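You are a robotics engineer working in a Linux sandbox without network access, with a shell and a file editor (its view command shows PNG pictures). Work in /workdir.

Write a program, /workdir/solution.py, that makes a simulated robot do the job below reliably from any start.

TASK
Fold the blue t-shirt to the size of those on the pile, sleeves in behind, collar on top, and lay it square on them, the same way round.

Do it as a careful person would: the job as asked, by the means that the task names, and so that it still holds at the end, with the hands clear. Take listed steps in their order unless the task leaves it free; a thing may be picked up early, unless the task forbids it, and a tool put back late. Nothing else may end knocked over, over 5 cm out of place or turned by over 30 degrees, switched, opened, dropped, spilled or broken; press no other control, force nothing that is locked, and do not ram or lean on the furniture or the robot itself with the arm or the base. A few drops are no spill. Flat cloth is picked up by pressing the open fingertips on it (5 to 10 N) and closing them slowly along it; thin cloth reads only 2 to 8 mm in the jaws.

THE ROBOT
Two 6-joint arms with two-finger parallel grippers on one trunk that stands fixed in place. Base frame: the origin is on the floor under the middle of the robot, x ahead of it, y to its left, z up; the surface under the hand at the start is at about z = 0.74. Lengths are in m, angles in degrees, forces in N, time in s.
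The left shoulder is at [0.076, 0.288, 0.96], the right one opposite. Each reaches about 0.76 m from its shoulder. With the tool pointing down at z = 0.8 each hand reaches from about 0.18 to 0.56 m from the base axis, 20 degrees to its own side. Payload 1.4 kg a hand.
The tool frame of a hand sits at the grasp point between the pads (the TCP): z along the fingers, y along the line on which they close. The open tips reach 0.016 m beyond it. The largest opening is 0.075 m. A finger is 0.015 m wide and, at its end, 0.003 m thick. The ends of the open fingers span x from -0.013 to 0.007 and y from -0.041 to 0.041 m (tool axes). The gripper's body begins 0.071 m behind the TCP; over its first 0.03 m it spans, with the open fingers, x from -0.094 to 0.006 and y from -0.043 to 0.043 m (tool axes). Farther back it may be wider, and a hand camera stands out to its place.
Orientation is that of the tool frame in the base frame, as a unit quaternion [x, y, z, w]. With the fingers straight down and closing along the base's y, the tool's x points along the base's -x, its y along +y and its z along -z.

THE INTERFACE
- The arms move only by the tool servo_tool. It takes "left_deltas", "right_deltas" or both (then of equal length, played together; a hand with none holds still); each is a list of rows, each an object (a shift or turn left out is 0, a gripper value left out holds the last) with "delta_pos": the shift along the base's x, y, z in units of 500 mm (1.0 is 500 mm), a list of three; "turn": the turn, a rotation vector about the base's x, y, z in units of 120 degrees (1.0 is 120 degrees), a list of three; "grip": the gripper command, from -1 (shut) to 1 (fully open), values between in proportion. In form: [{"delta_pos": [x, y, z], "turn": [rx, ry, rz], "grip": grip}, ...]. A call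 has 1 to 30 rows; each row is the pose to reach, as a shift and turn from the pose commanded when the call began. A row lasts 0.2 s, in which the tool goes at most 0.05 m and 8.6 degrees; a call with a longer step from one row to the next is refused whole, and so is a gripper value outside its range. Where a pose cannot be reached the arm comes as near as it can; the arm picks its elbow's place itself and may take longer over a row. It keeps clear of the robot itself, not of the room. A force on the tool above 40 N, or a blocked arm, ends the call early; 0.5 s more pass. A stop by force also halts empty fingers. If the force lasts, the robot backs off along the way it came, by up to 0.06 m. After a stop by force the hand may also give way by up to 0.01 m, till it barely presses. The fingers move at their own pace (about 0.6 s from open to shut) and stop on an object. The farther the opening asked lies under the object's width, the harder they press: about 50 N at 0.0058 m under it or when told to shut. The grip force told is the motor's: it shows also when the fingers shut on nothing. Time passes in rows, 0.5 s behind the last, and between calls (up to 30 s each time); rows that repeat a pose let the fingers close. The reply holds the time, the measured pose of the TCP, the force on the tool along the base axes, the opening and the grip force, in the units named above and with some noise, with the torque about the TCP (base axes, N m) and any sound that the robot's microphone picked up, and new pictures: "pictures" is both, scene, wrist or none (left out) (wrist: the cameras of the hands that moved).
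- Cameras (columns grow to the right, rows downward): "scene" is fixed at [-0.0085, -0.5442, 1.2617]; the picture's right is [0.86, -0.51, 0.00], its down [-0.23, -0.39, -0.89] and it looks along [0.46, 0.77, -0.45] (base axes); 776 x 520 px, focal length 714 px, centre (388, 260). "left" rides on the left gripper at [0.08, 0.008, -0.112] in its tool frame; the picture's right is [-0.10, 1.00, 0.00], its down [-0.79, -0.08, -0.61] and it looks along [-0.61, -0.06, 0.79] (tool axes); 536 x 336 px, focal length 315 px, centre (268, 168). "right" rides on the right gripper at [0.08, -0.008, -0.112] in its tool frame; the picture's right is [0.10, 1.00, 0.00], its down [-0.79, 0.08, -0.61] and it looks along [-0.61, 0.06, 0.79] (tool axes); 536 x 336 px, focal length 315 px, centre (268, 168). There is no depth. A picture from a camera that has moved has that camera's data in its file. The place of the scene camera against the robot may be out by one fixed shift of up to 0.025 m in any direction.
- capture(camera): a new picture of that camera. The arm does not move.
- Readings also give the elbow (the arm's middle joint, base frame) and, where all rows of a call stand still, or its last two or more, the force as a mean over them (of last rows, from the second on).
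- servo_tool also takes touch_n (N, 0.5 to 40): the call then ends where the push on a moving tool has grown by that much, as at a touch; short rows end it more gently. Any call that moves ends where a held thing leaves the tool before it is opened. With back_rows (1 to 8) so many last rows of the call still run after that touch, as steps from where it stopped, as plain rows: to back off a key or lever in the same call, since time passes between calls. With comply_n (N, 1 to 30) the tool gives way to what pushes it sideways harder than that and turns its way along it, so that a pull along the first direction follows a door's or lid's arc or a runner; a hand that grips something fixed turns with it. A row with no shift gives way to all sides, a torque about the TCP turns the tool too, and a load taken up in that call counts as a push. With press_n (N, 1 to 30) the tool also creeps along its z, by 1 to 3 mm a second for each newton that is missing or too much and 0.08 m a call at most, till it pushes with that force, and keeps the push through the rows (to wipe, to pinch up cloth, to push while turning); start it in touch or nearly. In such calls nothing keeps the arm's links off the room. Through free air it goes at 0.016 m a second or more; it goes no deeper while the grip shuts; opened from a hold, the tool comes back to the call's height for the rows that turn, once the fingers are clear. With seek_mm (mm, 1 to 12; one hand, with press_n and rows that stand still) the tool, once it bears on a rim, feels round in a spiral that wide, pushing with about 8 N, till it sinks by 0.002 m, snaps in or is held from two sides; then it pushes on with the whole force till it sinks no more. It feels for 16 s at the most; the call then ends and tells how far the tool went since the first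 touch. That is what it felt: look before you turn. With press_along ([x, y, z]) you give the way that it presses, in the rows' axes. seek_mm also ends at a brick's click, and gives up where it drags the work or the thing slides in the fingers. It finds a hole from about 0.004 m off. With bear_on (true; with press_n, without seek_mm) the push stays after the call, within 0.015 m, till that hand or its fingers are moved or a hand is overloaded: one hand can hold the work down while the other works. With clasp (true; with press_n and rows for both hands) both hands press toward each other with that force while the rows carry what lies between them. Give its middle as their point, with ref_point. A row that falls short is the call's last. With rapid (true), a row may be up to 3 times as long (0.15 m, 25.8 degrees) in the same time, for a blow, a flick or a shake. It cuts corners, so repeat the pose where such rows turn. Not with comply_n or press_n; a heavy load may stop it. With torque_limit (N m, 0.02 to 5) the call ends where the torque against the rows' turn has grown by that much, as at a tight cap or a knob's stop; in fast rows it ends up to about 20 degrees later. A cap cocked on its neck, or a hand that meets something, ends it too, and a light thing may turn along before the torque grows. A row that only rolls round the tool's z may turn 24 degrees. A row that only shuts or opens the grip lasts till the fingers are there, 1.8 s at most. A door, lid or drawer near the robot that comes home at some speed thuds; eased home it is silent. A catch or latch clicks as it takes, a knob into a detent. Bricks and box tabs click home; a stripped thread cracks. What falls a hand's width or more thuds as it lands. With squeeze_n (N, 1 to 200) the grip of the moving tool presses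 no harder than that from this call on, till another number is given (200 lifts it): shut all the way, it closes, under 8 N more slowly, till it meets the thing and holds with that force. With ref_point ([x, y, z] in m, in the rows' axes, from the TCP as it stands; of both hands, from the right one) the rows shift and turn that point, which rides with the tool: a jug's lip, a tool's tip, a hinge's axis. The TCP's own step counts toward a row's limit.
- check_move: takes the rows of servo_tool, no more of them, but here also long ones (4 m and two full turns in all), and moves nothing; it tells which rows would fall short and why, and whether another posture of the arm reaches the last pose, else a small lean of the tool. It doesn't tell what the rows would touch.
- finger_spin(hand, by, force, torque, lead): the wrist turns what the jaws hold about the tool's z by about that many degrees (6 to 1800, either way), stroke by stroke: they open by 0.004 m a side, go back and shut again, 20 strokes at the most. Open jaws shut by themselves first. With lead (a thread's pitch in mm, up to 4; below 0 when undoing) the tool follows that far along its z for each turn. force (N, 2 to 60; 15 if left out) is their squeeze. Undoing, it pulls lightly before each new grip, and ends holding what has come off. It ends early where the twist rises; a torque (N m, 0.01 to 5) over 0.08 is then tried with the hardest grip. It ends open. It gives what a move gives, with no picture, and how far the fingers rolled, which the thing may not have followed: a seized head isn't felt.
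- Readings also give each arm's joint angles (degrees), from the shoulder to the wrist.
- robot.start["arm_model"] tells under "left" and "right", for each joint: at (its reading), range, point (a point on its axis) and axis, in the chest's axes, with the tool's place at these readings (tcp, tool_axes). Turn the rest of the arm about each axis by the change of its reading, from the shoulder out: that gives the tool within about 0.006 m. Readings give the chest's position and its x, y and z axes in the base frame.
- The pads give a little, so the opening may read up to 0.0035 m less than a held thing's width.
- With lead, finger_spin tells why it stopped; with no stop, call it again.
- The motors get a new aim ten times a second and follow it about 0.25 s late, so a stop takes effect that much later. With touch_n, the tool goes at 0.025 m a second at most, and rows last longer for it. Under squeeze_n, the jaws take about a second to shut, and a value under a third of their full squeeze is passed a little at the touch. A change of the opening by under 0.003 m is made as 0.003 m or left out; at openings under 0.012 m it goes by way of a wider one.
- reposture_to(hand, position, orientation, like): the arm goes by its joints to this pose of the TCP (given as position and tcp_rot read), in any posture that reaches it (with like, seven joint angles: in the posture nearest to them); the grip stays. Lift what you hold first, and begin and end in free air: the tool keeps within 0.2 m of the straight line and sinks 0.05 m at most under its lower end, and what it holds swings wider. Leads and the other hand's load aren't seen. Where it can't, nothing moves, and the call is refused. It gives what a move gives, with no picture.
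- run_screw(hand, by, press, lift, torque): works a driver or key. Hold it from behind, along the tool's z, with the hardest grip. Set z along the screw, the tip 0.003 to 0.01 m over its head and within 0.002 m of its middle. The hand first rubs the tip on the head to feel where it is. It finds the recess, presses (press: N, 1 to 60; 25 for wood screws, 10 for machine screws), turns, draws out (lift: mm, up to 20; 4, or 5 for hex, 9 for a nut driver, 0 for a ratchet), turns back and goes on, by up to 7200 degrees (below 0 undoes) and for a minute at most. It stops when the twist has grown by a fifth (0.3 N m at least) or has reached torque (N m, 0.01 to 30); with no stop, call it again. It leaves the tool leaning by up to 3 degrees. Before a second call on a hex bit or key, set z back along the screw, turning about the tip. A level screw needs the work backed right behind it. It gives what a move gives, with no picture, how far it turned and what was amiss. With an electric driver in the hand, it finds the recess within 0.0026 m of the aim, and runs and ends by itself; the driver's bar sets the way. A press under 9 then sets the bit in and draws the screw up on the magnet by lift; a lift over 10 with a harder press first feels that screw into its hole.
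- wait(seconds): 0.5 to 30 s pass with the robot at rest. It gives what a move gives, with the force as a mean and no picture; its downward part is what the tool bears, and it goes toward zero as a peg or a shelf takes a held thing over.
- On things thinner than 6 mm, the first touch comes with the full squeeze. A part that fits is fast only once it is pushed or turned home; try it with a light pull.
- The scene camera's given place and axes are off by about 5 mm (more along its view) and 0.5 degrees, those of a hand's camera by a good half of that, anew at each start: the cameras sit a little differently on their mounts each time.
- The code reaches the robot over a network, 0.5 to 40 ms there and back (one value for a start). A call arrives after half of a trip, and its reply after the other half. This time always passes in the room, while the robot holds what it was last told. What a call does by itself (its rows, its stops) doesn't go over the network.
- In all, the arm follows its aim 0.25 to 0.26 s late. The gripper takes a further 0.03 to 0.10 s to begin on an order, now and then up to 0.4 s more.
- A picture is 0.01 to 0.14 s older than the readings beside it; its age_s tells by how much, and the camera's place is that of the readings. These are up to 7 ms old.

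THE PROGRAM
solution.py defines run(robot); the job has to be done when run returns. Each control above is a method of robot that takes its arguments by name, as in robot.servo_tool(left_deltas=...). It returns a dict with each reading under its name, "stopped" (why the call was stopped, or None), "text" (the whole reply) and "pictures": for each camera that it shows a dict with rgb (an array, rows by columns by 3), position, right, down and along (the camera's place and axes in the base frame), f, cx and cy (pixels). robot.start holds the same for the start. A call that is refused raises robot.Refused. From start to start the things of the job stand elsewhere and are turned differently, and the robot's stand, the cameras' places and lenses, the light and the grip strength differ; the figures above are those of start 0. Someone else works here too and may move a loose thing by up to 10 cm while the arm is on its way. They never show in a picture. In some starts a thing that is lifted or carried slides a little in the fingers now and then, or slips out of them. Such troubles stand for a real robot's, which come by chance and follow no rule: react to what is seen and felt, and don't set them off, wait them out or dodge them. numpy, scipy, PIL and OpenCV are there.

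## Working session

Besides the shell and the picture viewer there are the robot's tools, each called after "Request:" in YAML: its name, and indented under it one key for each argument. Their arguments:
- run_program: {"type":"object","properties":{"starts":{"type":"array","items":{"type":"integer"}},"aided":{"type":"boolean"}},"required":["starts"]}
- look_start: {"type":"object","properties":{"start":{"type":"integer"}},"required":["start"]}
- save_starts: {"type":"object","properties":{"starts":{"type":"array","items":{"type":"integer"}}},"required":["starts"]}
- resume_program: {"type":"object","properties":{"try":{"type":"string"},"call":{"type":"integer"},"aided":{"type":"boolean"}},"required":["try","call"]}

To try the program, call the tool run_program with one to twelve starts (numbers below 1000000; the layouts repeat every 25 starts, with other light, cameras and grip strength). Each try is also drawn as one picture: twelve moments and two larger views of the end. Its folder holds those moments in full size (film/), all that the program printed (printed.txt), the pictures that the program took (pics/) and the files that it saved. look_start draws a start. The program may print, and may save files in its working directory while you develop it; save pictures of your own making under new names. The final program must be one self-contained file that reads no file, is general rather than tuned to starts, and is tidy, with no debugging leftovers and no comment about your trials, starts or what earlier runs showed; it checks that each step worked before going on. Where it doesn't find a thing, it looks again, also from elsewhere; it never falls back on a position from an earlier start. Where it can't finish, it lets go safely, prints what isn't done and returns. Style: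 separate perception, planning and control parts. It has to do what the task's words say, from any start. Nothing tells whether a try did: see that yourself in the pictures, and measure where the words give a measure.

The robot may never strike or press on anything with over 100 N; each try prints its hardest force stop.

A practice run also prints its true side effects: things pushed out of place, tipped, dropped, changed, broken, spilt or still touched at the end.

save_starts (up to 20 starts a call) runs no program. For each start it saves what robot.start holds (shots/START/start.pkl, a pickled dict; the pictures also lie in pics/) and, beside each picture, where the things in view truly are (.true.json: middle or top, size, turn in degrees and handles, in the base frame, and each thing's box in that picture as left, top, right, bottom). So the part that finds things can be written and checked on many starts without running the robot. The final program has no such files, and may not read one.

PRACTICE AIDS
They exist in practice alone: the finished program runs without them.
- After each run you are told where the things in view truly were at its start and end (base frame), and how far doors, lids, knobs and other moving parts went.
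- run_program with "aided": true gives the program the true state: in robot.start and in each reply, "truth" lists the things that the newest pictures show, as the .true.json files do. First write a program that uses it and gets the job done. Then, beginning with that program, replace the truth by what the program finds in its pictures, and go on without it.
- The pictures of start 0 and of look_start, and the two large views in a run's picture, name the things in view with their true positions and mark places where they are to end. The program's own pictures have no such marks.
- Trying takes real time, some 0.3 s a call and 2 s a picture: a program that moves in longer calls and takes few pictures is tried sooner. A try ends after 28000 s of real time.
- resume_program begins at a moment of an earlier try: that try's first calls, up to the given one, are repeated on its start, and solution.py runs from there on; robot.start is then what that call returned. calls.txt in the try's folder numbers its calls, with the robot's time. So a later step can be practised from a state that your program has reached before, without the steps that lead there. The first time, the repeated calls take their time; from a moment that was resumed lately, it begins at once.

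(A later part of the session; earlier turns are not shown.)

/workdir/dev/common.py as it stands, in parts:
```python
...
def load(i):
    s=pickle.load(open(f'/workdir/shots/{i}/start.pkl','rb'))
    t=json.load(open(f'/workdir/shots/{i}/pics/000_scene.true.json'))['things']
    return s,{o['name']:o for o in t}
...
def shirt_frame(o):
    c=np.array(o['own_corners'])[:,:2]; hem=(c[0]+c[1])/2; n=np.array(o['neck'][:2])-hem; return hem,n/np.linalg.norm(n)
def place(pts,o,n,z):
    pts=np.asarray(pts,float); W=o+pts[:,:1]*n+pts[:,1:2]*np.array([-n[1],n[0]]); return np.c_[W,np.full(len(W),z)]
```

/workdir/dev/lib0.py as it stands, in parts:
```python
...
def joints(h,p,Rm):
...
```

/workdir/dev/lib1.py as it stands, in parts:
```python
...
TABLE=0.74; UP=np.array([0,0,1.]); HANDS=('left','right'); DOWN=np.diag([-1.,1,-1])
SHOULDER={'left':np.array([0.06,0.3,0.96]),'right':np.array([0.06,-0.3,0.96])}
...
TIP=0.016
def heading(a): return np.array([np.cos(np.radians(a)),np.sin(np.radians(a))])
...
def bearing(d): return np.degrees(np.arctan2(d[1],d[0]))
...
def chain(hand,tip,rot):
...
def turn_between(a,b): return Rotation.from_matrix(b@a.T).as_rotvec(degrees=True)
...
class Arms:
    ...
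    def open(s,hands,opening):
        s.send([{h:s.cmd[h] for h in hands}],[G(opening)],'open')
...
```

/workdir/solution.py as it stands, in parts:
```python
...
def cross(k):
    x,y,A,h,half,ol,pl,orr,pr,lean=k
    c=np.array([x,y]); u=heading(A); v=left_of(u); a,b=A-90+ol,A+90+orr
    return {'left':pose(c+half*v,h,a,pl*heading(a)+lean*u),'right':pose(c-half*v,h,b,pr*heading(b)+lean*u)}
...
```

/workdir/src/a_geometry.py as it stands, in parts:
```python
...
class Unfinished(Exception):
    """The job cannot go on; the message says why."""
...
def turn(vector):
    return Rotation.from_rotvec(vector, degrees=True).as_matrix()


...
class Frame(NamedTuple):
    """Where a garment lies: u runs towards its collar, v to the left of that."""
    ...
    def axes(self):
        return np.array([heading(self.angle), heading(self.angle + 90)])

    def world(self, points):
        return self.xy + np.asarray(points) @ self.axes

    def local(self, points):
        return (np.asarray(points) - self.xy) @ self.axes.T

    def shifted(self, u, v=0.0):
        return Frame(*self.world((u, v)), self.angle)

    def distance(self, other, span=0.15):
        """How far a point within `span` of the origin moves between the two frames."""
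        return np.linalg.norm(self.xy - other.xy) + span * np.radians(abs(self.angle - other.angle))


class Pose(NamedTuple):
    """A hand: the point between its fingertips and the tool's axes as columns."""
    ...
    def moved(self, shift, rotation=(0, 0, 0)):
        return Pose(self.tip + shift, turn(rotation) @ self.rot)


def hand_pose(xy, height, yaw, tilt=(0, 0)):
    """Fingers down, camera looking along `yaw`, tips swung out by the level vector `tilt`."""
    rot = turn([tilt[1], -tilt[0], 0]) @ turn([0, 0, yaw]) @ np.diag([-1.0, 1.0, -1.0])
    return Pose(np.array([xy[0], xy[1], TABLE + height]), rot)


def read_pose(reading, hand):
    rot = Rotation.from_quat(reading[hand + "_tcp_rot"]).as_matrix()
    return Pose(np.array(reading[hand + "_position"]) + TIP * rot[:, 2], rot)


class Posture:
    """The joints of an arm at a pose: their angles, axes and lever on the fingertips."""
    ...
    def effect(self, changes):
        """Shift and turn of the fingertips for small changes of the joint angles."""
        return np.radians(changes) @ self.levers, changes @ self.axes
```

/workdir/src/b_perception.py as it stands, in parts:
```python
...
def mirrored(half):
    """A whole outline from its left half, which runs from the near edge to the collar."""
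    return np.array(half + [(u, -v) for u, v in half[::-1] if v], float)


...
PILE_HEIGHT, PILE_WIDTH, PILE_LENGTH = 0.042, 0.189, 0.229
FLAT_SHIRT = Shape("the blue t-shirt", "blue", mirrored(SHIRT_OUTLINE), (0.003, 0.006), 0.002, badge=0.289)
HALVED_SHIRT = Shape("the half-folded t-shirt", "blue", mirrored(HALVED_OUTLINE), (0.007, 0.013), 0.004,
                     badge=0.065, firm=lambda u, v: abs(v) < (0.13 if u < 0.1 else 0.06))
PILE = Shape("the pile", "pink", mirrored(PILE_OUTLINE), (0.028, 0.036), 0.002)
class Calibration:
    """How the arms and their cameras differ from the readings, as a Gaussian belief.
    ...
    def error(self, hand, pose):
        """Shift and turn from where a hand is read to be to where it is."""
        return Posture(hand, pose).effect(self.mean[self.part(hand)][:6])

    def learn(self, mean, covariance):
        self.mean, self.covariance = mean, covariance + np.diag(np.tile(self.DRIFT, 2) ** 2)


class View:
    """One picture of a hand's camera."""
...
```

```bash
cd /workdir; cat >> src/b_perception.py <<'E'
def locate(shape, views, calibration, near=None, adjust=False):
    """The frame of a shape in the views, or None where they don't show it clearly."""
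    starts = [search(shape, views, calibration, near)] + ([near] if near is not None else [])
    best = max((fit(shape, start, views, calibration, adjust) for start in starts), key=lambda s: s.support)
    if best.support < 0.5 or best.spread > 0.008:
        return None
    if adjust:
        calibration.learn(best.mean, best.covariance)
    return best.frame


E
cat > src/c_planning.py <<'E'
# ======================================================================================
# Planning
# ======================================================================================
# A move is a dict {hand: Pose}; a path is a list of moves.

REST = {"left": hand_pose((0.27, 0.32), 0.24, -10, (10, 0)),
        "right": hand_pose((0.27, -0.32), 0.24, 0, (10, 0))}
MOST_ROLL = 108

HALF_FOLD_AT = 0.22        # from the hem
HALF_FOLD_GRIP = 0.143     # to either side of the middle
SIDE_FOLD_AT = 0.09        # to the left of the middle
SIDE_FOLD_GRIP = (0.02, 0.174)     # from the first fold


def raised(move, height):
    return {hand: pose.moved(UP * height) for hand, pose in move.items()}


def step_count(a, b, step, angle_step=7):
    return max(1, *(int(np.ceil(max(np.linalg.norm(a[hand].tip - b[hand].tip) / step,
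                                    np.linalg.norm(turn_between(a[hand].rot, b[hand].rot)) / angle_step)))
                    for hand in b))


def line(a, b, step, angle_step=7):
    """The straight path from one move to the next, without the first."""
    count = step_count(a, b, step, angle_step)
    return [{hand: a[hand].moved((b[hand].tip - a[hand].tip) * share, turn_between(a[hand].rot, b[hand].rot) * share)
             for hand in b} for share in np.arange(1, count + 1) / count]


def within_reach(hand, poses):
    """The same fingertip path, with the hand gradually leaning and rolling where the arm needs it."""
    def ramped(needs):
        index = np.arange(len(needs))
        return (np.asarray(needs) - 3 * np.abs(index[:, None] - index)).max(1)

    def leaning(pose, angle):
        return pose.moved(0, -angle * Posture(hand, pose).side)

    leans = [next((a for a in range(0, 60, 2) if Posture(hand, leaning(p, a)).reachable), 60) for p in poses]
    poses = [leaning(p, a) for p, a in zip(poses, ramped(leans))]
    rolls = np.array([Posture(hand, p).roll for p in poses])
    way = np.sign(rolls[np.abs(rolls).argmax()])
    return [p.moved(0, -way * a * p.rot[:, 2]) for p, a in zip(poses, ramped(np.maximum(way * rolls - MOST_ROLL, 0)))]


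def stance(hand, xy, yaw, least, most=35):
    """The smallest change of yaw, and then the smallest pitch, that lets a hand press at a place."""
    for change in sorted(range(-40, 41, 5), key=abs):
        for pitch in range(least, most + 1):
            tilt = pitch * heading(yaw + change)
            if all(Posture(hand, hand_pose(xy, h, yaw + change, tilt)).reachable for h in (-0.025, 0.04)):
                return change, pitch
    raise Unfinished(f"the {hand} hand cannot reach the t-shirt")


def viewpoint(hand, xy, height=0.42, ray=36):
    """A pose that shows a place between the open fingers, from as nearly overhead as can be."""
    target = np.array([*xy, TABLE])
    azimuth = bearing(target - SHOULDER[hand])
    cos, sin = heading(ray)
    for back in np.arange(0, 0.45, 0.03):
        for lower in (0, 0.03, 0.06):
            eye = target + (height - lower) * UP - back * np.append(heading(azimuth), 0)
            sight = (target - eye) / np.linalg.norm(target - eye)
            for across in (90, 75, 60, 45, 30):
                closing = np.append(heading(azimuth + 90 + (across if hand == "right" else -across)), 0)
                closing = closing - sight * (closing @ sight)
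                closing /= np.linalg.norm(closing)
                behind = np.cross(closing, sight)
                rot = np.column_stack([cos * behind - sin * sight, closing, sin * behind + cos * sight])
                pose = Pose(eye - rot @ (0.08, 0, -0.112 - TIP), rot)
                posture = Posture(hand, pose)
                if posture.reachable and abs(posture.roll) < MOST_ROLL:
                    return pose
    return REST[hand]


class Hold(NamedTuple):
    """Both hands on one fold line, which runs along `angle` from the right hand to the left.

    Yaws count from that line; a pitch swings the tips along the hand's yaw, a lean to the
    right of the line. `rise` is how much higher the right hand is than the left.
    """
    x: float
    y: float
    angle: float
    height: float
    span: float
    left_yaw: float
    right_yaw: float
    left_pitch: float
    right_pitch: float
    left_lean: float = 0.0
    right_lean: float = 0.0
    rise: float = 0.0

    def move(self):
        move = {}
        for hand, side, yaw, pitch, lean in (("left", 1, self.left_yaw, self.left_pitch, self.left_lean),
                                             ("right", -1, self.right_yaw, self.right_pitch, self.right_lean)):
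            xy = (self.x, self.y) + side * self.span / 2 * heading(self.angle)
            tilt = pitch * heading(self.angle + yaw) + lean * heading(self.angle - 90)
            move[hand] = hand_pose(xy, self.height - side * self.rise / 2, self.angle + yaw, tilt)
        return move


def through(holds, step):
    """The path through a row of holds, without the first; the hands keep their distance."""
    path = []
    for a, b in zip(holds, holds[1:]):
        count = step_count(a.move(), b.move(), step)
        path += [Hold(*values).move() for values in np.linspace(a, b, count + 1)[1:]]
    return path


def half_fold_grip(shirt):
    """The hands on the flat shirt's waist line, facing each other."""
    left_yaw, left_pitch = stance("left", shirt.world((HALF_FOLD_AT, HALF_FOLD_GRIP)), shirt.angle - 90, 10)
    right_yaw, right_pitch = stance("right", shirt.world((HALF_FOLD_AT, -HALF_FOLD_GRIP)), shirt.angle + 90, 10)
    return Hold(*shirt.world((HALF_FOLD_AT, 0)), shirt.angle + 90, 0, 2 * HALF_FOLD_GRIP,
                left_yaw - 180, right_yaw, left_pitch, right_pitch)


def half_fold_paths(grip, target):
    """Hang the shirt from its waist, then draw it down so that it trails out, face up, at the target."""
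    span = grip.span + 0.006

    def over(u, height, lean):
        return Hold(*target.world((u, 0)), target.angle + 90, height, span, -180, -10, 10, 12, lean, lean)

    top = over(0.21, 0.24, 20)
    carry = [grip, grip._replace(height=0.05, span=span - 0.002),
             grip._replace(height=0.24, span=span, left_lean=10, right_lean=10), top]
    lay = [top, over(0.19, 0.19, 25), over(0.10, 0.10, 25), over(0.04, 0.045, 20), over(0, 0.022, 10)]
    return through(carry, 0.03), through(lay, 0.025)


def side_fold_grip(halved):
    """The hands one behind the other on the line where the left sleeve is to turn under."""
    near, far = SIDE_FOLD_GRIP
    left_yaw, left_pitch = stance("left", halved.world((far, SIDE_FOLD_AT)), halved.angle - 10, 5)
    right_yaw, right_pitch = stance("right", halved.world((near, SIDE_FOLD_AT)), halved.angle, 28, 40)
    return Hold(*halved.world(((near + far) / 2, SIDE_FOLD_AT)), halved.angle, 0.003, far - near,
                left_yaw - 10, right_yaw, left_pitch, right_pitch)


LAY = dict(u=-0.012, v=0.062, width=0.165, rise=0.03, drag=0.0, arc=0.62, start=0.03)


def side_fold_paths(grip, pile):
    """Hang the shirt over the pile and lay it in an S: out to the right, and back over itself.

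    The long right flap goes down first and ends up underneath; the short left one hangs
    inside the second stroke, so both sleeves are behind the front panel.
    """
    span, end = grip.span + 0.004, pile.shifted(LAY["u"], LAY["v"])
    width, rise, drag, arc = LAY["width"], LAY["rise"], LAY["drag"], LAY["arc"]

    def over(right, height, rise=0.0, lean=15):
        return Hold(*end.world((0, -right)), pile.angle, PILE_HEIGHT + height, span, -20, 0, 5, 8, 20, -lean, rise)

    top, out = over(LAY["start"] - drag, 0.345, rise), width + 0.015
    carry = [grip, grip._replace(height=0.05),
             grip._replace(height=0.36, span=span, left_lean=10, right_lean=-10), top]
    lay = [top, over(LAY["start"] - drag, 0.325, rise), over(out - drag, width, rise), over(out, width, rise),
           over(out * (1 - arc), width * arc + 0.005), over(0.025, 0.045, lean=10), over(0, 0.026, lean=5)]
    return through(carry, 0.03), through(lay, 0.02)


def workplaces(pile):
    """Where to lay the half-folded shirt, and where to slide the pile to.

    The right hand must reach the first and the left hand the second; they must not overlap,
    and the shirt should stay as near the middle of the table as that allows.
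    """
    corners = mirrored([(0, 0.165), (0.03, 0.205), (0.125, 0.24), (0.19, 0.137)])
    rim = np.vstack([np.linspace(a, b, 12) for a, b in zip(corners, np.roll(corners, -1, 0))])
    best = (np.inf,)
    for y in np.arange(-0.19, -0.125, 0.01):
        station = pile.shifted(0, (y - pile.y) / pile.axes[1, 1])
        left_reach = np.linalg.norm(station.world((0.065, -0.105)) - SHOULDER["left"][:2])
        for angle in range(35, 51, 5):
            for x in np.arange(0.37, 0.425, 0.01):
                spread = Frame(x, 0, angle).world(rim)
                beside = spread[spread[:, 0] < station.x + 0.135, 1]
                halved = Frame(x, y + 0.115 - beside.min(initial=0), angle)
                if halved.world((-0.05, HALF_FOLD_GRIP))[0] < 0.255 or halved.world((-0.115, SIDE_FOLD_AT))[0] < 0.22:
                    continue
                right_reach = np.linalg.norm(halved.world((0.2, -HALF_FOLD_GRIP)) - SHOULDER["right"][:2])
                cost = halved.y + spread[:, 1].max() + 4 * max(0, right_reach - 0.68) + 4 * max(0, left_reach - 0.67)
                if cost < best[0]:
                    best = (cost, halved, station)
    return best[1:]


def pusher(pile, way, gap, height):
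    """The right hand's open fingertips beside the pile, to push it to its left (1) or right (-1)."""
    xy = pile.world((0.004, -way * (PILE_WIDTH / 2 + 0.004 + gap)))
    return {"right": hand_pose(xy, height, pile.angle - 90 * way, 8 * way * pile.axes[1])}


E
cat > src/d_control.py <<'E'
# ======================================================================================
# Control
# ======================================================================================

class Arms:
    """Moves the hands through true poses, allowing for the calibration and the soft joints."""
    STIFFNESS = np.array([80, 72, 80, 20, 30, 30.0])      # N m per radian

    def __init__(self, robot, calibration):
        self.robot, self.calibration, self.reading = robot, calibration, robot.start
        self.sent = {hand: read_pose(robot.start, hand) for hand in HANDS}

    # ---- state

    def _true(self, hand, pose):
        return pose.moved(*self.calibration.error(hand, pose))

    def aim(self, hands=HANDS):
        return {hand: self._true(hand, self.sent[hand]) for hand in hands}

    def where(self, hand):
        return self._true(hand, read_pose(self.reading, hand))

    def gap(self, hand):
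        return self.reading[hand + "_finger_gap"]

    def push_down(self, hand):
        return self.reading.get(hand + "_mean force", self.reading[hand + "_wrist_force"])[2]

    def view(self, hand):
        return View(self.robot.capture(camera=hand), hand)

    # ---- calls

    def _commands(self, path, ease):
        """The poses to command so that the fingertips truly follow the path."""
        columns = {}
        for hand in path[0]:
            wanted = [move[hand] for move in path]
            poses = [p.moved(0, -self.calibration.error(hand, p)[1]) for p in wanted]
            poses = within_reach(hand, poses) if ease else poses
            columns[hand] = [p.moved(-self.calibration.error(hand, p)[0]) for p in poses]
        commands, last = [], self.sent
        for poses in zip(*columns.values()):
            move = dict(zip(columns, poses))
            commands += line(last, move, 0.045, 8)
            last = move
        return commands

    def _call(self, commands, openings=None, **options):
        """One call of servo_tool; tells whether it ran to its end."""
        for hand in commands[0]:
            start, rows = self.sent[hand], []
            for move in commands:
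                shift = move[hand].tip - start.tip - TIP * (move[hand].rot[:, 2] - start.rot[:, 2])
                rows.append({"delta_pos": (shift / 0.5).tolist(),
                             "turn": (turn_between(start.rot, move[hand].rot) / 120).tolist()})
            for row, opening in zip(rows, openings or ()):
                row["grip"] = 2 * opening / WIDE_OPEN - 1
            options[hand + "_deltas"] = rows
        self.reading = self.robot.servo_tool(**options)
        whole = not self.reading["stopped"] and "out of reach" not in self.reading["text"]
        self.sent.update(commands[-1] if whole else {hand: read_pose(self.reading, hand) for hand in commands[0]})
        return whole

    def follow(self, path, opening=None, settle=0, ease=True):
        """Run along a path; tells whether it got to the end."""
        commands = self._commands(path, ease)
        commands += commands[-1:] * settle
        for first in range(0, len(commands), 30):
            part = commands[first:first + 30]
            if not self._call(part, None if opening is None else [opening] * len(part)):
                return False
        return True

    def go(self, *moves, step=0.04, **options):
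        """Straight through the given moves; tells whether it got to the end."""
        path, last = [], self.aim()
        for move in moves:
            path += line(last, move, step)
            last = move
        return self.follow(path, **options)

    def grip(self, hands, opening, **options):
        return self._call([{hand: self.sent[hand] for hand in hands}], [opening], **options)

    # ---- skills

    def rest(self, *hands):
        for hand in hands:
            if np.linalg.norm(self.aim()[hand].tip - REST[hand].tip) > 0.02:
                self.fly({hand: REST[hand]})

    def fly(self, move, opening=WIDE_OPEN):
        """Through free air, above everything on the table, with the wrists turning the free way round."""
        def above(pose):
            return pose.moved(UP * max(0, TABLE + 0.16 - pose.tip[2]))

        start, halfway = self.aim(move), {}
        for hand, goal in move.items():
            middle = (above(start[hand]).tip + above(goal).tip) / 2
            halfway[hand] = line(start, {hand: goal}, np.inf, np.inf)[0][hand]
            halfway[hand] = Pose(middle, turn(turn_between(start[hand].rot, goal.rot) / 2) @ start[hand].rot)
            if abs(Posture(hand, start[hand]).roll - Posture(hand, goal).roll) > 120:
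                halfway[hand] = hand_pose(middle, middle[2] - TABLE, bearing(middle - SHOULDER[hand]))
        return self.go({hand: above(pose) for hand, pose in start.items()}, halfway,
                       {hand: above(pose) for hand, pose in move.items()}, move, opening=opening, settle=1)

    def _pressing(self, move, forces):
        """The aim beyond a touch at which the soft joints yield so as to press straight down."""
        aim = {}
        for hand, pose in move.items():
            posture = Posture(hand, pose)
            aim[hand] = pose.moved(*posture.effect(-np.degrees(forces[hand] * posture.levers[:, 2] / self.STIFFNESS)))
        return aim

    def pinch(self, move, opening, force):
        """Press the open fingertips on the cloth and close them slowly along it."""
        touch = {hand: p.moved(UP * max(-0.007 * p.rot[2, 0], 0.013 * p.rot[2, 0])) for hand, p in move.items()}
        forces = dict.fromkeys(move, force)
        self.go(raised(touch, 0.02), step=0.03, opening=opening, ease=False)
        self.go(touch, self._pressing(touch, forces), step=0.007, settle=3, ease=False)
        for _ in range(2):
            missing = {hand: force - self.push_down(hand) for hand in move}
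            if max(missing.values()) < 1.5:
                break
            forces = {hand: forces[hand] + np.clip(missing[hand], 0, 4) for hand in move}
            self.go(self._pressing(touch, forces), step=0.007, settle=3, ease=False)
        aim = {hand: self.sent[hand] for hand in move}
        rows = [raised(aim, 0.0003 * (row % 2)) for row in range(8)]      # moving rows keep their pace
        if not self._call(rows, np.linspace(opening, 0, 9)[1:].tolist()):
            self._call(line(self.sent, aim, 0.01))
        self.grip(move, 0.0)
        self.grip(move, 0.0, squeeze_n=55)

    def release(self, direction, floor, length):
        """Open a little and draw the fingers out of the fold, smoothing its edge down as they go."""
        self.grip(HANDS, 0.02)
        start = self.aim()
        stroke = [{hand: Pose(np.append(p.tip[:2] + out * direction, TABLE + floor + height), p.rot)
                   for hand, p in start.items()} for out, height in ((0.02, 0.018), (0.035, 0.009), (length, 0.009))]
        self.go(*stroke, step=0.012)
        self.go(raised(stroke[-1], 0.06), raised(stroke[-1], 0.16))


E
cat > src/e_job.py <<'E'
# ======================================================================================
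# Job
# ======================================================================================

class Job:
    LOOKOUTS = [(0.4, 0.0), (0.38, -0.4), (0.4, 0.2), (0.5, -0.2)]
    GLANCES = [(0, 0), (0.04, -0.05), (-0.04, 0.05)]

    def __init__(self, robot):
        self.calibration = Calibration()
        self.arms = Arms(robot, self.calibration)
        self.first_views = [View(robot.start, hand) for hand in HANDS]

    # ---- looking

    def overhead(self, hand, xy):
        self.arms.rest(*(other for other in HANDS if other != hand))
        self.arms.fly({hand: viewpoint(hand, xy)})
        return self.arms.view(hand)

    def inspect(self, shape, near, hands):
        """Find a shape from overhead; where that fails, from other places round it and over the table."""
        places = [near.world((shape.middle, 0)) + glance for glance in self.GLANCES] if near else []
        for xy in places + self.LOOKOUTS:
            frame = locate(shape, [self.overhead(hand, xy) for hand in hands], self.calibration, near)
            if frame:
                return frame
        raise Unfinished(f"{shape.name} was not found")

    def confirm(self, shape, frame, hands, adjust=False):
        return locate(shape, [self.arms.view(hand) for hand in hands], self.calibration, frame, adjust)

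    # ---- steps

    def take(self, move, opening, least):
        """Pinch the cloth with both hands; a hand that catches too few layers tries again."""
        todo = dict(move)
        for force in (7, 8, 9):
            self.arms.pinch(todo, opening, force)
            todo = {hand: move[hand] for hand in todo if self.arms.gap(hand) < least[hand]}
            if not todo or force == 9:
                break
            self.arms.grip(todo, 0.02)
            self.arms.go(raised(todo, 0.03), step=0.015)

    def fold_in_half(self, shirt, target):
        for height, span in ((0.22, 0.38), (0.12, 0.32), (0.05, 0.286)):
            self.arms.fly(half_fold_grip(shirt)._replace(height=height, span=span).move())
            shirt = self.confirm(FLAT_SHIRT, shirt, HANDS, adjust=True) or shirt
        grip = half_fold_grip(shirt)
        self.take(grip.move(), 0.06, dict.fromkeys(HANDS, 0.0024))
        carry, lay = half_fold_paths(grip, target)
        if not (self.arms.follow(carry, settle=2) and self.arms.follow(lay, settle=1)):
            raise Unfinished("lost")
        self.arms.release(-target.axes[0], 0, 0.05)

    def slide_pile(self, pile, goal):
        way = np.sign(pile.local(goal.xy)[1])
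        self.arms.fly(pusher(pile, way, 0.03, 0.12))
        self.confirm(PILE, pile, ["right"])
        self.arms.go(pusher(pile, way, 0.03, 0.03))
        self.arms.go(pusher(pile, way, 0.03, 0.011), step=0.01, settle=1)
        self.arms.go(pusher(goal, way, 0, 0.011), step=0.018, settle=1)
        self.arms.go(pusher(goal, way, 0.025, 0.02), pusher(goal, way, 0.03, 0.16))

    def fold_onto_pile(self, halved, pile):
        grip = side_fold_grip(halved)
        self.arms.fly({"left": grip._replace(height=0.12).move()["left"]})
        self.arms.fly(grip._replace(height=0.06).move())
        self.confirm(HALVED_SHIRT, halved, HANDS)
        self.take(grip.move(), 0.065, {"left": 0.0036, "right": 0.0026})
        carry, lay = side_fold_paths(grip, pile)
        if not self.arms.follow(carry, settle=5):
            raise Unfinished("lost")
        self.confirm(PILE, pile, HANDS)
        if not self.arms.follow(lay, settle=1):
            raise Unfinished("lost")
        self.arms.release(pile.axes[1], PILE_HEIGHT + 0.003, 0.06)

    def do(self):
        rough = Calibration()
        shirt = locate(FLAT_SHIRT, self.first_views, rough, adjust=True) or self.inspect(FLAT_SHIRT, None, HANDS)
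        home = self.inspect(PILE, search(PILE, self.first_views, rough), ["right"])
        halved, station = workplaces(home)
        self.fold_in_half(shirt, halved)
        home = self.inspect(PILE, home, ["right"])
        self.slide_pile(home, station._replace(x=home.x, angle=home.angle))
        pile = self.inspect(PILE, station, HANDS[::-1])
        halved = self.inspect(HALVED_SHIRT, halved, HANDS)
        self.fold_onto_pile(halved, pile)
        self.overhead("left", pile.xy)
        self.overhead("right", pile.xy)
        self.slide_pile(pile, home)
        self.overhead("right", home.xy)


def run(robot):
    Job(robot).do()
E
cat > src/z_hook.py <<'E'


# ---- development hook
import os, sys, time, pickle, traceback
np.set_printoptions(suppress=True, linewidth=200, precision=1)
def log(*a):
    with open('log.txt', 'a') as f: print(*a, file=f)
TRUTH = {}; REC = []; T0 = time.time()
def note(reading):
    for o in reading.get('truth') or []:
        for k in ('blue', 'pink', 'cream'):
            if k in o['name']: TRUTH[k] = o
_call = Arms._call
def call(s, commands, openings=None, **kw):
    ok = _call(s, commands, openings, **kw); L = s.reading; s.n = getattr(s, 'n', 0) + 1
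    names = [f.name for f in traceback.extract_stack()[:-1] if f.name not in ('follow', 'go', '<module>', 'run', 'do', '<listcomp>')][-3:]
    t = '#%d t=%.0f %s' % (s.n, L['time_s'], '.'.join(names))
    for h in commands[0]:
        p = read_pose(L, h); t += ' | %s %s e%s Fz %.1f gap %.4f %.0fN' % (h[0], (s.where(h).tip * 1000 - (0, 0, 740)).round(), ((p.tip - s.sent[h].tip) * 1000).round(), s.push_down(h), s.gap(h), L[h + '_grasp_force'])
    log(' '.join(t.split()))
    for l in L['text'].split('\n'):
        if not l.startswith(('left_', 'right_', 'chest', 'time_s', 'left joints allow', 'right joints allow', 'pictures', 'stops so')): log('  >>', l)
    return ok
Arms._call = call
_view = Arms.view
def view(s, hand):
    L = s.robot.capture(camera=hand); note(L); v = View(L, hand); v.index = len(REC)
    REC.append(dict(hand=hand, reading=L, mean=s.calibration.mean.copy(), cov=s.calibration.covariance.copy(), truth=dict(TRUTH), by=[f.name for f in traceback.extract_stack()[-5:-1]])); return v
Arms.view = view
_fit = fit; FITS = []
def fit(*a):
    g = _fit(*a); FITS.append(g); return g
_locate = locate
def locate(shape, views, calibration, near=None, adjust=False):
    FITS.clear(); f = _locate(shape, views, calibration, near, adjust); t = ''
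    g = max(FITS, key=lambda s: s.support)
    if shape is FLAT_SHIRT and 'blue' in TRUTH:
        c = np.array(TRUTH['blue']['own_corners'])[:, :2]; hem = (c[0] + c[1]) / 2; T = Frame(*hem, bearing(TRUTH['blue']['neck'][:2] - hem))
        t = 'err %s %.1f' % (T.local(g.frame.world((.22, 0))) * 1000 - (220, 0), g.frame.angle - T.angle)
    if shape is PILE and 'pink' in TRUTH: t = 'err %s %.1f' % ((g.frame.xy - TRUTH['pink']['centre'][:2]) * 1000, g.frame.angle - TRUTH['pink']['yaw'] - 90)
    if shape is HALVED_SHIRT and 'blue' in TRUTH: t = 'neck %s' % (g.frame.local(TRUTH['blue']['neck'][:2]) * 1000)
    log('LOC', shape.name, [getattr(v, 'index', -1) for v in views], 'ok' if f else 'NONE', '(%.3f %.3f %.1f)' % g.frame, 'sup %.2f spread %.1f' % (g.support, g.spread * 1000), t)
    if adjust and f: log('   cal', calibration.mean[:6], calibration.mean[9:12] * 1000, calibration.mean[12:18], calibration.mean[21:] * 1000)
    return f
_run = run
def run(robot):
    st = int(os.getcwd().split('start')[-1].split('_')[0]); note(robot.start)
    if st in VARS: log('VAR', VARS[st])
    for k, x in VARS.get(st, {}).items():
        if k in LAY: LAY[k] = x
        else: globals()[k] = x
    try: _run(robot)
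    except Exception: log(traceback.format_exc()); print('EXC')
    pickle.dump(REC, open('rec.pkl', 'wb')); log('wall %.0f' % (time.time() - T0))
E
echo "VARS={}" > src/y_vars.py
cat > build.sh <<'E'
#!/bin/sh
cd /workdir
if [ "$1" = final ]; then cat src/[a-e]_*.py > solution.py; else cat src/[a-e]_*.py src/y_vars.py src/z_hook.py > solution.py; fi
python -c "import solution"
E
chmod +x build.sh; ./build.sh
cat > dev/fake.py <<'E'
"""dry run of the job with a kinematic stand-in for the robot: checks row limits and reach"""
import sys,os; sys.path.insert(0,'/workdir/dev'); sys.path.insert(0,'/workdir'); from common import *
import lib1
src=''.join(open('/workdir/src/'+f).read() for f in sorted(os.listdir('/workdir/src')) if f[0] in 'abcde'); exec(src)
class Fake:
    class Refused(Exception): pass
    def __init__(s,i):
        s.start,s.t=load(i); s.L=dict(s.start); s.L['text']=''; s.L['stopped']=None; s.n=0; s.i=i; s.lim={}
        for h in HANDS:
            for o in json.load(open(f'/workdir/shots/{i}/pics/000_{h}.true.json'))['things']: s.t[o['name']]=o
    def servo_tool(s,**a):
        import traceback; tag='.'.join([f.name for f in traceback.extract_stack()[:-1] if f.name not in('follow','go','_call','<module>','do','<listcomp>')][-3:])
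        s.n+=1; s.L=dict(s.L); T={}
        for h in HANDS:
            p0=np.array(s.L[h+'_position']); r0=Rotation.from_quat(s.L[h+'_tcp_rot']).as_matrix(); p,r=p0,r0
            rows=a.get(h+'_deltas',[]); assert len(rows)<=30; T[h]=[]
            for row in rows:
                q,rq=p0+np.array(row['delta_pos'])*.5,turn(np.array(row['turn'])*120)@r0
                assert np.linalg.norm(q-p)<=.05 and np.linalg.norm(turn_between(r,rq))<=8.6,(tag,q-p); p,r=q,rq
                Q,D,_,_=lib1.chain(h,p+TIP*r[:,2],r); cam=p+r@(.08,0,-.112)
                if D>.513 or abs(Q[3])>88 or abs(Q[5])>116 or abs(Q[4])>85 or (cam[0]<.2 and cam[2]<.95): s.lim[(s.n,tag,h)]=(Q.round(),round(D,3),cam.round(2))
                if 'grip' in row: s.L[h+'_finger_gap']=max(.005,(row['grip']+1)/2*.075)
            s.L[h+'_position']=p.tolist(); s.L[h+'_tcp_rot']=Rotation.from_matrix(r).as_quat().tolist(); s.L[h+'_wrist_force']=[0,0,8]
        return s.L
    def capture(s,camera): return s.L
for i in map(int,sys.argv[1:]):
    R=Fake(i); o,n=shirt_frame(R.t['blue t-shirt']); P=Frame(*R.t['folded pink t-shirt']['centre'][:2],1)
    def locate(shape,views,cal,near=None,adjust=False): return Frame(*o,bearing(n)) if shape is FLAT_SHIRT else near or P
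    search=lambda *a:P; Arms.view=lambda s,h:None
    Job(R).do(); print(i,R.n,'calls',[np.round(f,3).tolist() for f in workplaces(P)])
    for k,v in R.lim.items(): print('   ',k,*v)
E
python dev/fake.py 3 15 14 7
```

```text
3 52 calls [[0.41, 0.032, 50.0], [0.374, -0.15, 1.0]]
    (14, 'fold_in_half.release', 'left') [-52.  26. 127.  19.  12. -11.] 0.285 [0.18 0.14 0.86]
    (15, 'fold_in_half.release', 'left') [-52.  17. 122.  33.  12. -11.] 0.301 [0.18 0.14 0.92]
    (39, 'fold_onto_pile', 'right') [ 39.  16. 124.  31.  -1.  38.] 0.297 [ 0.18 -0.1   0.92]
    (40, 'fold_onto_pile.release.grip', 'right') [ 39.  16. 124.  31.  -1.  38.] 0.297 [ 0.18 -0.1   0.92]
    (41, 'fold_onto_pile.release', 'right') [ 47.  25. 114.  32.  -2.  46.] 0.331 [ 0.18 -0.04  0.91]
    (42, 'fold_onto_pile.release', 'right') [ 47.  21. 111.  38.  -2.  46.] 0.34 [ 0.18 -0.04  0.94]
15 51 calls [[0.4, -0.036, 50.0], [0.321, -0.18, 1.0]]
    (12, 'fold_in_half', 'left') [-52.  30. 116.  26.  12. -11.] 0.325 [0.2  0.11 0.87]
    (13, 'fold_in_half.release.grip', 'left') [-52.  30. 116.  26.  12. -11.] 0.325 [0.2  0.11 0.87]
    (14, 'fold_in_half.release', 'left') [-60.  34. 112.  27.  13. -19.] 0.338 [0.17 0.07 0.86]
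    (15, 'fold_in_half.release', 'left') [-60.  27. 108.  39.  13. -19.] 0.351 [0.17 0.07 0.92]
    (38, 'fold_onto_pile', 'right') [ 41.   4. 138.  29.  -1.  40.] 0.242 [ 0.13 -0.13  0.92]
    (39, 'fold_onto_pile.release.grip', 'right') [ 41.   4. 138.  29.  -1.  40.] 0.242 [ 0.13 -0.13  0.92]
    (40, 'fold_onto_pile.release', 'right') [ 50.  15. 129.  27.  -3.  49.] 0.276 [ 0.13 -0.07  0.91]
    (41, 'fold_onto_pile.release', 'right') [ 50.  10. 126.  34.  -3.  49.] 0.288 [ 0.13 -0.07  0.94]
14 52 calls [[0.38, 0.086, 35.0], [0.423, -0.18, 1.0]]
    (14, 'fold_in_half.release', 'left') [-41.  13. 148.   7.   7.  15.] 0.201 [0.18 0.25 0.86]
    (15, 'fold_in_half.release', 'left') [-41.  -0. 143.  25.   7.  15.] 0.223 [0.18 0.25 0.92]
7 52 calls [[0.41, 0.032, 50.0], [0.371, -0.15, 1.0]]
    (14, 'fold_in_half.release', 'left') [-52.  26. 127.  19.  12. -11.] 0.285 [0.18 0.14 0.86]
    (15, 'fold_in_half.release', 'left') [-52.  17. 122.  33.  12. -11.] 0.301 [0.18 0.14 0.92]
    (39, 'fold_onto_pile', 'right') [ 39.  15. 124.  31.  -1.  38.] 0.295 [ 0.18 -0.1   0.92]
    (40, 'fold_onto_pile.release.grip', 'right') [ 39.  15. 124.  31.  -1.  38.] 0.295 [ 0.18 -0.1   0.92]
    (41, 'fold_onto_pile.release', 'right') [ 47.  25. 115.  32.  -2.  46.] 0.329 [ 0.18 -0.04  0.91]
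    (42, 'fold_onto_pile.release', 'right') [ 47.  21. 112.  38.  -2.  46.] 0.339 [ 0.18 -0.04  0.94]
```

Request:
run_program:
  starts: [4,13,53,15,14,1011,1012,1034]
  aided: true

```text
start 4: the program ran to its end; ended at 8 s after 3 calls; force stops 0; side effects: none; picture: runs/026_start4/film.png
truly, at the start (base frame, m): blue t-shirt middle [0.426, 0.023, 0.742], its own corners (two of the hem, then the upper outer ends) [[0.194, 0.189, 0.742], [0.195, -0.144, 0.742], [0.541, -0.229, 0.743], [0.54, 0.276, 0.743]], the middle of its top edge [0.629, 0.023, 0.742], 100% lying open; folded pink t-shirt middle [0.327, -0.435, 0.771], turned -89.0 degrees; folded cream t-shirt middle [0.337, -0.431, 0.75], turned -91.0 degrees; leaf rest middle [0.325, 0.42, 0.746], turned -90.0 degrees; yellow beech leaf middle [0.367, 0.42, 0.753], turned -90.0 degrees
truly, at the end (base frame, m): blue t-shirt middle [0.426, 0.023, 0.742], its own corners (two of the hem, then the upper outer ends) [[0.194, 0.189, 0.742], [0.195, -0.144, 0.742], [0.541, -0.229, 0.743], [0.54, 0.276, 0.743]], the middle of its top edge [0.629, 0.023, 0.742], 100% lying open; leaf rest middle [0.325, 0.42, 0.746], turned -90.0 degrees; yellow beech leaf middle [0.367, 0.42, 0.753], turned -90.0 degrees; press lid middle [0.452, 0.42, 0.758], turned -90.0 degrees; folded pink t-shirt middle [0.327, -0.435, 0.771], turned -89.0 degrees; folded cream t-shirt middle [0.337, -0.431, 0.75], turned -91.0 degrees
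EXC

start 13: the program ran to its end; ended at 8 s after 3 calls; force stops 0; side effects: none; picture: runs/026_start13/film.png
truly, at the start (base frame, m): blue t-shirt middle [0.505, 0.073, 0.742], its own corners (two of the hem, then the upper outer ends) [[0.252, 0.205, 0.742], [0.299, -0.124, 0.742], [0.654, -0.161, 0.743], [0.583, 0.339, 0.743]], the middle of its top edge [0.706, 0.102, 0.742], 100% lying open; folded pink t-shirt middle [0.427, -0.385, 0.771], turned -89.0 degrees; folded cream t-shirt middle [0.437, -0.38, 0.75], turned -91.0 degrees; green salal leaf middle [0.297, 0.47, 0.753], turned -90.0 degrees; red oak leaf middle [0.382, 0.47, 0.753], turned -90.0 degrees; leaf rest middle [0.424, 0.47, 0.746], turned -90.0 degrees; yellow beech leaf middle [0.467, 0.47, 0.753], turned -90.0 degrees
truly, at the end (base frame, m): blue t-shirt middle [0.505, 0.073, 0.742], its own corners (two of the hem, then the upper outer ends) [[0.252, 0.205, 0.742], [0.299, -0.124, 0.742], [0.654, -0.161, 0.743], [0.583, 0.339, 0.743]], the middle of its top edge [0.706, 0.102, 0.742], 100% lying open; green salal leaf middle [0.297, 0.47, 0.753], turned -90.0 degrees; red oak leaf middle [0.382, 0.47, 0.753], turned -90.0 degrees; leaf rest middle [0.424, 0.47, 0.746], turned -90.0 degrees; yellow beech leaf middle [0.467, 0.47, 0.753], turned -90.0 degrees; press lid middle [0.552, 0.47, 0.758], turned -90.0 degrees
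EXC

start 53: the program ran to its end; ended at 7 s after 3 calls; force stops 0; side effects: none; picture: runs/026_start53/film.png
truly, at the start (base frame, m): blue t-shirt middle [0.513, 0.104, 0.742], its own corners (two of the hem, then the upper outer ends) [[0.233, 0.159, 0.742], [0.371, -0.144, 0.742], [0.722, -0.078, 0.743], [0.512, 0.381, 0.743]], the middle of its top edge [0.697, 0.188, 0.742], 100% lying open; folded pink t-shirt middle [0.377, -0.335, 0.771], turned -89.0 degrees; folded cream t-shirt middle [0.387, -0.331, 0.75], turned -91.0 degrees; red oak leaf middle [0.332, 0.52, 0.753], turned -90.0 degrees; leaf rest middle [0.375, 0.52, 0.746], turned -90.0 degrees; green salal leaf middle [0.247, 0.52, 0.753], turned -90.0 degrees; yellow beech leaf middle [0.417, 0.52, 0.753], turned -90.0 degrees; press lid middle [0.502, 0.52, 0.758], turned -90.0 degrees
truly, at the end (base frame, m): blue t-shirt middle [0.513, 0.104, 0.742], its own corners (two of the hem, then the upper outer ends) [[0.233, 0.159, 0.742], [0.371, -0.144, 0.742], [0.722, -0.078, 0.743], [0.512, 0.381, 0.743]], the middle of its top edge [0.697, 0.188, 0.742], 100% lying open; folded pink t-shirt middle [0.377, -0.335, 0.771], turned -89.0 degrees; folded cream t-shirt middle [0.387, -0.331, 0.75], turned -91.0 degrees; green salal leaf middle [0.247, 0.52, 0.753], turned -90.0 degrees; red oak leaf middle [0.332, 0.52, 0.753], turned -90.0 degrees; leaf rest middle [0.375, 0.52, 0.746], turned -90.0 degrees; yellow beech leaf middle [0.417, 0.52, 0.753], turned -90.0 degrees; press lid middle [0.502, 0.52, 0.758], turned -90.0 degrees
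EXC

start 15: the program ran to its end; ended at 7 s after 3 calls; force stops 0; side effects: none; picture: runs/026_start15/film.png
truly, at the start (base frame, m): blue t-shirt middle [0.445, -0.135, 0.742], its own corners (two of the hem, then the upper outer ends) [[0.186, -0.016, 0.742], [0.25, -0.343, 0.742], [0.607, -0.36, 0.743], [0.508, 0.135, 0.743]], the middle of its top edge [0.644, -0.095, 0.742], 100% lying open; folded pink t-shirt middle [0.327, -0.535, 0.771], turned -89.0 degrees; folded cream t-shirt middle [0.337, -0.531, 0.75], turned -91.0 degrees; red oak leaf middle [0.282, 0.32, 0.753], turned -90.0 degrees; leaf rest middle [0.325, 0.32, 0.746], turned -90.0 degrees; yellow beech leaf middle [0.367, 0.32, 0.753], turned -90.0 degrees; green salal leaf middle [0.197, 0.32, 0.753], turned -90.0 degrees; press lid middle [0.452, 0.32, 0.758], turned -90.0 degrees
truly, at the end (base frame, m): blue t-shirt middle [0.445, -0.135, 0.742], its own corners (two of the hem, then the upper outer ends) [[0.186, -0.016, 0.742], [0.25, -0.343, 0.742], [0.607, -0.36, 0.743], [0.508, 0.135, 0.743]], the middle of its top edge [0.644, -0.095, 0.742], 100% lying open; red oak leaf middle [0.282, 0.32, 0.753], turned -90.0 degrees; leaf rest middle [0.325, 0.32, 0.746], turned -90.0 degrees; yellow beech leaf middle [0.367, 0.32, 0.753], turned -90.0 degrees; press lid middle [0.452, 0.32, 0.758], turned -90.0 degrees; leaf press leaflet middle [0.631, 0.53, 0.873], turned -90.0 degrees
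EXC

start 14: the program ran to its end; ended at 6 s after 3 calls; force stops 0; side effects: none; picture: runs/026_start14/film.png
truly, at the start (base frame, m): blue t-shirt middle [0.524, 0.033, 0.742], its own corners (two of the hem, then the upper outer ends) [[0.298, 0.207, 0.742], [0.287, -0.126, 0.742], [0.63, -0.223, 0.743], [0.647, 0.281, 0.743]], the middle of its top edge [0.727, 0.026, 0.742], 100% lying open; red oak leaf middle [0.382, 0.47, 0.753], turned -90.0 degrees; green salal leaf middle [0.297, 0.47, 0.753], turned -90.0 degrees; folded pink t-shirt middle [0.427, -0.385, 0.771], turned -89.0 degrees; leaf rest middle [0.425, 0.47, 0.746], turned -90.0 degrees; folded cream t-shirt middle [0.437, -0.381, 0.75], turned -91.0 degrees; yellow beech leaf middle [0.467, 0.47, 0.753], turned -90.0 degrees; press lid middle [0.552, 0.47, 0.758], turned -90.0 degrees
truly, at the end (base frame, m): blue t-shirt middle [0.524, 0.033, 0.742], its own corners (two of the hem, then the upper outer ends) [[0.298, 0.207, 0.742], [0.287, -0.126, 0.742], [0.63, -0.223, 0.743], [0.647, 0.281, 0.743]], the middle of its top edge [0.727, 0.026, 0.742], 100% lying open; folded pink t-shirt middle [0.427, -0.385, 0.771], turned -89.0 degrees; folded cream t-shirt middle [0.437, -0.381, 0.75], turned -91.0 degrees; green salal leaf middle [0.297, 0.47, 0.753], turned -90.0 degrees; red oak leaf middle [0.382, 0.47, 0.753], turned -90.0 degrees; leaf rest middle [0.425, 0.47, 0.746], turned -90.0 degrees; yellow beech leaf middle [0.467, 0.47, 0.753], turned -90.0 degrees; press lid middle [0.552, 0.47, 0.758], turned -90.0 degrees
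EXC

start 1011: the program ran to its end; ended at 7 s after 3 calls; force stops 0; side effects: none; picture: runs/026_start1011/film.png
truly, at the start (base frame, m): blue t-shirt middle [0.501, -0.017, 0.742], its own corners (two of the hem, then the upper outer ends) [[0.248, 0.114, 0.742], [0.296, -0.215, 0.742], [0.651, -0.25, 0.743], [0.578, 0.249, 0.743]], the middle of its top edge [0.702, 0.012, 0.742], 100% lying open; folded pink t-shirt middle [0.377, -0.435, 0.771], turned -89.0 degrees; folded cream t-shirt middle [0.387, -0.431, 0.75], turned -91.0 degrees; green salal leaf middle [0.247, 0.42, 0.753], turned -90.0 degrees; red oak leaf middle [0.332, 0.42, 0.753], turned -90.0 degrees; leaf rest middle [0.375, 0.42, 0.746], turned -90.0 degrees; yellow beech leaf middle [0.417, 0.42, 0.753], turned -90.0 degrees
truly, at the end (base frame, m): blue t-shirt middle [0.501, -0.017, 0.742], its own corners (two of the hem, then the upper outer ends) [[0.248, 0.114, 0.742], [0.296, -0.215, 0.742], [0.651, -0.25, 0.743], [0.578, 0.249, 0.743]], the middle of its top edge [0.702, 0.012, 0.742], 100% lying open; green salal leaf middle [0.247, 0.42, 0.753], turned -90.0 degrees; red oak leaf middle [0.332, 0.42, 0.753], turned -90.0 degrees; leaf rest middle [0.375, 0.42, 0.746], turned -90.0 degrees; yellow beech leaf middle [0.417, 0.42, 0.753], turned -90.0 degrees; press lid middle [0.502, 0.42, 0.758], turned -90.0 degrees; folded pink t-shirt middle [0.377, -0.435, 0.771], turned -89.0 degrees; folded cream t-shirt middle [0.387, -0.431, 0.75], turned -91.0 degrees; press base middle [0.382, 0.63, 0.769], turned -90.0 degrees
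EXC

start 1012: the program ran to its end; ended at 8 s after 3 calls; force stops 0; side effects: none; picture: runs/026_start1012/film.png
truly, at the start (base frame, m): blue t-shirt middle [0.417, -0.05, 0.742], its own corners (two of the hem, then the upper outer ends) [[0.173, 0.097, 0.742], [0.2, -0.235, 0.742], [0.552, -0.293, 0.743], [0.511, 0.21, 0.743]], the middle of its top edge [0.619, -0.034, 0.742], 100% lying open; folded pink t-shirt middle [0.327, -0.435, 0.771], turned -89.0 degrees; folded cream t-shirt middle [0.337, -0.431, 0.75], turned -91.0 degrees; leaf rest middle [0.325, 0.42, 0.746], turned -90.0 degrees; yellow beech leaf middle [0.367, 0.42, 0.753], turned -90.0 degrees; press lid middle [0.452, 0.42, 0.758], turned -90.0 degrees
truly, at the end (base frame, m): blue t-shirt middle [0.417, -0.05, 0.742], its own corners (two of the hem, then the upper outer ends) [[0.173, 0.097, 0.742], [0.2, -0.235, 0.742], [0.552, -0.293, 0.743], [0.511, 0.21, 0.743]], the middle of its top edge [0.619, -0.034, 0.742], 100% lying open; leaf rest middle [0.325, 0.42, 0.746], turned -90.0 degrees; yellow beech leaf middle [0.367, 0.42, 0.753], turned -90.0 degrees; press lid middle [0.452, 0.42, 0.758], turned -90.0 degrees; folded pink t-shirt middle [0.327, -0.435, 0.771], turned -89.0 degrees; folded cream t-shirt middle [0.337, -0.431, 0.75], turned -91.0 degrees
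EXC

start 1034: the program ran to its end; ended at 7 s after 3 calls; force stops 0; side effects: none; picture: runs/026_start1034/film.png
truly, at the start (base frame, m): blue t-shirt middle [0.457, 0.112, 0.742], its own corners (two of the hem, then the upper outer ends) [[0.218, 0.268, 0.742], [0.233, -0.064, 0.742], [0.583, -0.134, 0.743], [0.56, 0.37, 0.743]], the middle of its top edge [0.66, 0.122, 0.742], 100% lying open; folded pink t-shirt middle [0.377, -0.335, 0.771], turned -89.0 degrees; folded cream t-shirt middle [0.387, -0.33, 0.75], turned -91.0 degrees; leaf rest middle [0.374, 0.52, 0.746], turned -90.0 degrees; yellow beech leaf middle [0.417, 0.52, 0.753], turned -90.0 degrees; press lid middle [0.502, 0.52, 0.758], turned -90.0 degrees
truly, at the end (base frame, m): blue t-shirt middle [0.457, 0.112, 0.742], its own corners (two of the hem, then the upper outer ends) [[0.218, 0.268, 0.742], [0.233, -0.064, 0.742], [0.583, -0.134, 0.743], [0.56, 0.37, 0.743]], the middle of its top edge [0.66, 0.122, 0.742], 100% lying open; folded pink t-shirt middle [0.377, -0.335, 0.771], turned -89.0 degrees; folded cream t-shirt middle [0.387, -0.33, 0.75], turned -91.0 degrees; leaf rest middle [0.374, 0.52, 0.746], turned -90.0 degrees; yellow beech leaf middle [0.417, 0.52, 0.753], turned -90.0 degrees; press lid middle [0.502, 0.52, 0.758], turned -90.0 degrees
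EXC
```

```bash
cd /workdir; cat runs/026_start4/log.txt | cut -c1-200
```

```text
LOC the blue t-shirt [-1, -1] ok (0.199 0.024 -2.3) sup 0.81 spread 1.2 err [ 4.6 -7.9] -2.3
   cal [ 0.9  0.1  0.2 -0.4 -0.1 -5.4] [-0.3 -0.1  0.3] [ 0.9 -1.1  1.1 -1.1 -2.2  1.8] [ 0.4  0.1 -0. ]
#1 t=3 overhead.rest.fly | l [270. 319. 240.] e[-0. -1. 0.] Fz 0.5 gap 0.0750 0N
#2 t=8 inspect.overhead.fly | r [444. -97. 210.] e[ 0. -1. -1.] Fz 1.3 gap 0.0750 0N
Traceback (most recent call last):
  File "solution.py", line 886, in run
    try: _run(robot)
         ~~~~^^^^^^^
  File "solution.py", line 833, in run
    Job(robot).do()
    ~~~~~~~~~~~~~^^
  File "solution.py", line 818, in do
    home = self.inspect(PILE, search(PILE, self.first_views, rough), ["right"])
  File "solution.py", line 760, in inspect
    frame = locate(shape, [self.overhead(hand, xy) for hand in hands], self.calibration, near)
                           ~~~~~~~~~~~~~^^^^^^^^^^
  File "solution.py", line 754, in overhead
    return self.arms.view(hand)
           ~~~~~~~~~~~~~~^^^^^^
  File "solution.py", line 861, in view
    L = s.robot.capture(camera=hand); note(L); v = View(L, hand); v.index = len(REC)
                                                   ~~~~^^^^^^^^^
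  File "solution.py", line 241, in __init__
    self.hand, self.pose = hand, read_pose(reading, hand)
                                 ~~~~~~~~~^^^^^^^^^^^^^^^
  File "solution.py", line 96, in read_pose
    rot = Rotation.from_quat(reading[hand + "_tcp_rot"]).as_matrix()
                             ~~~~~~~^^^^^^^^^^^^^^^^^^^
KeyError: 'right_tcp_rot'

wall 4
```

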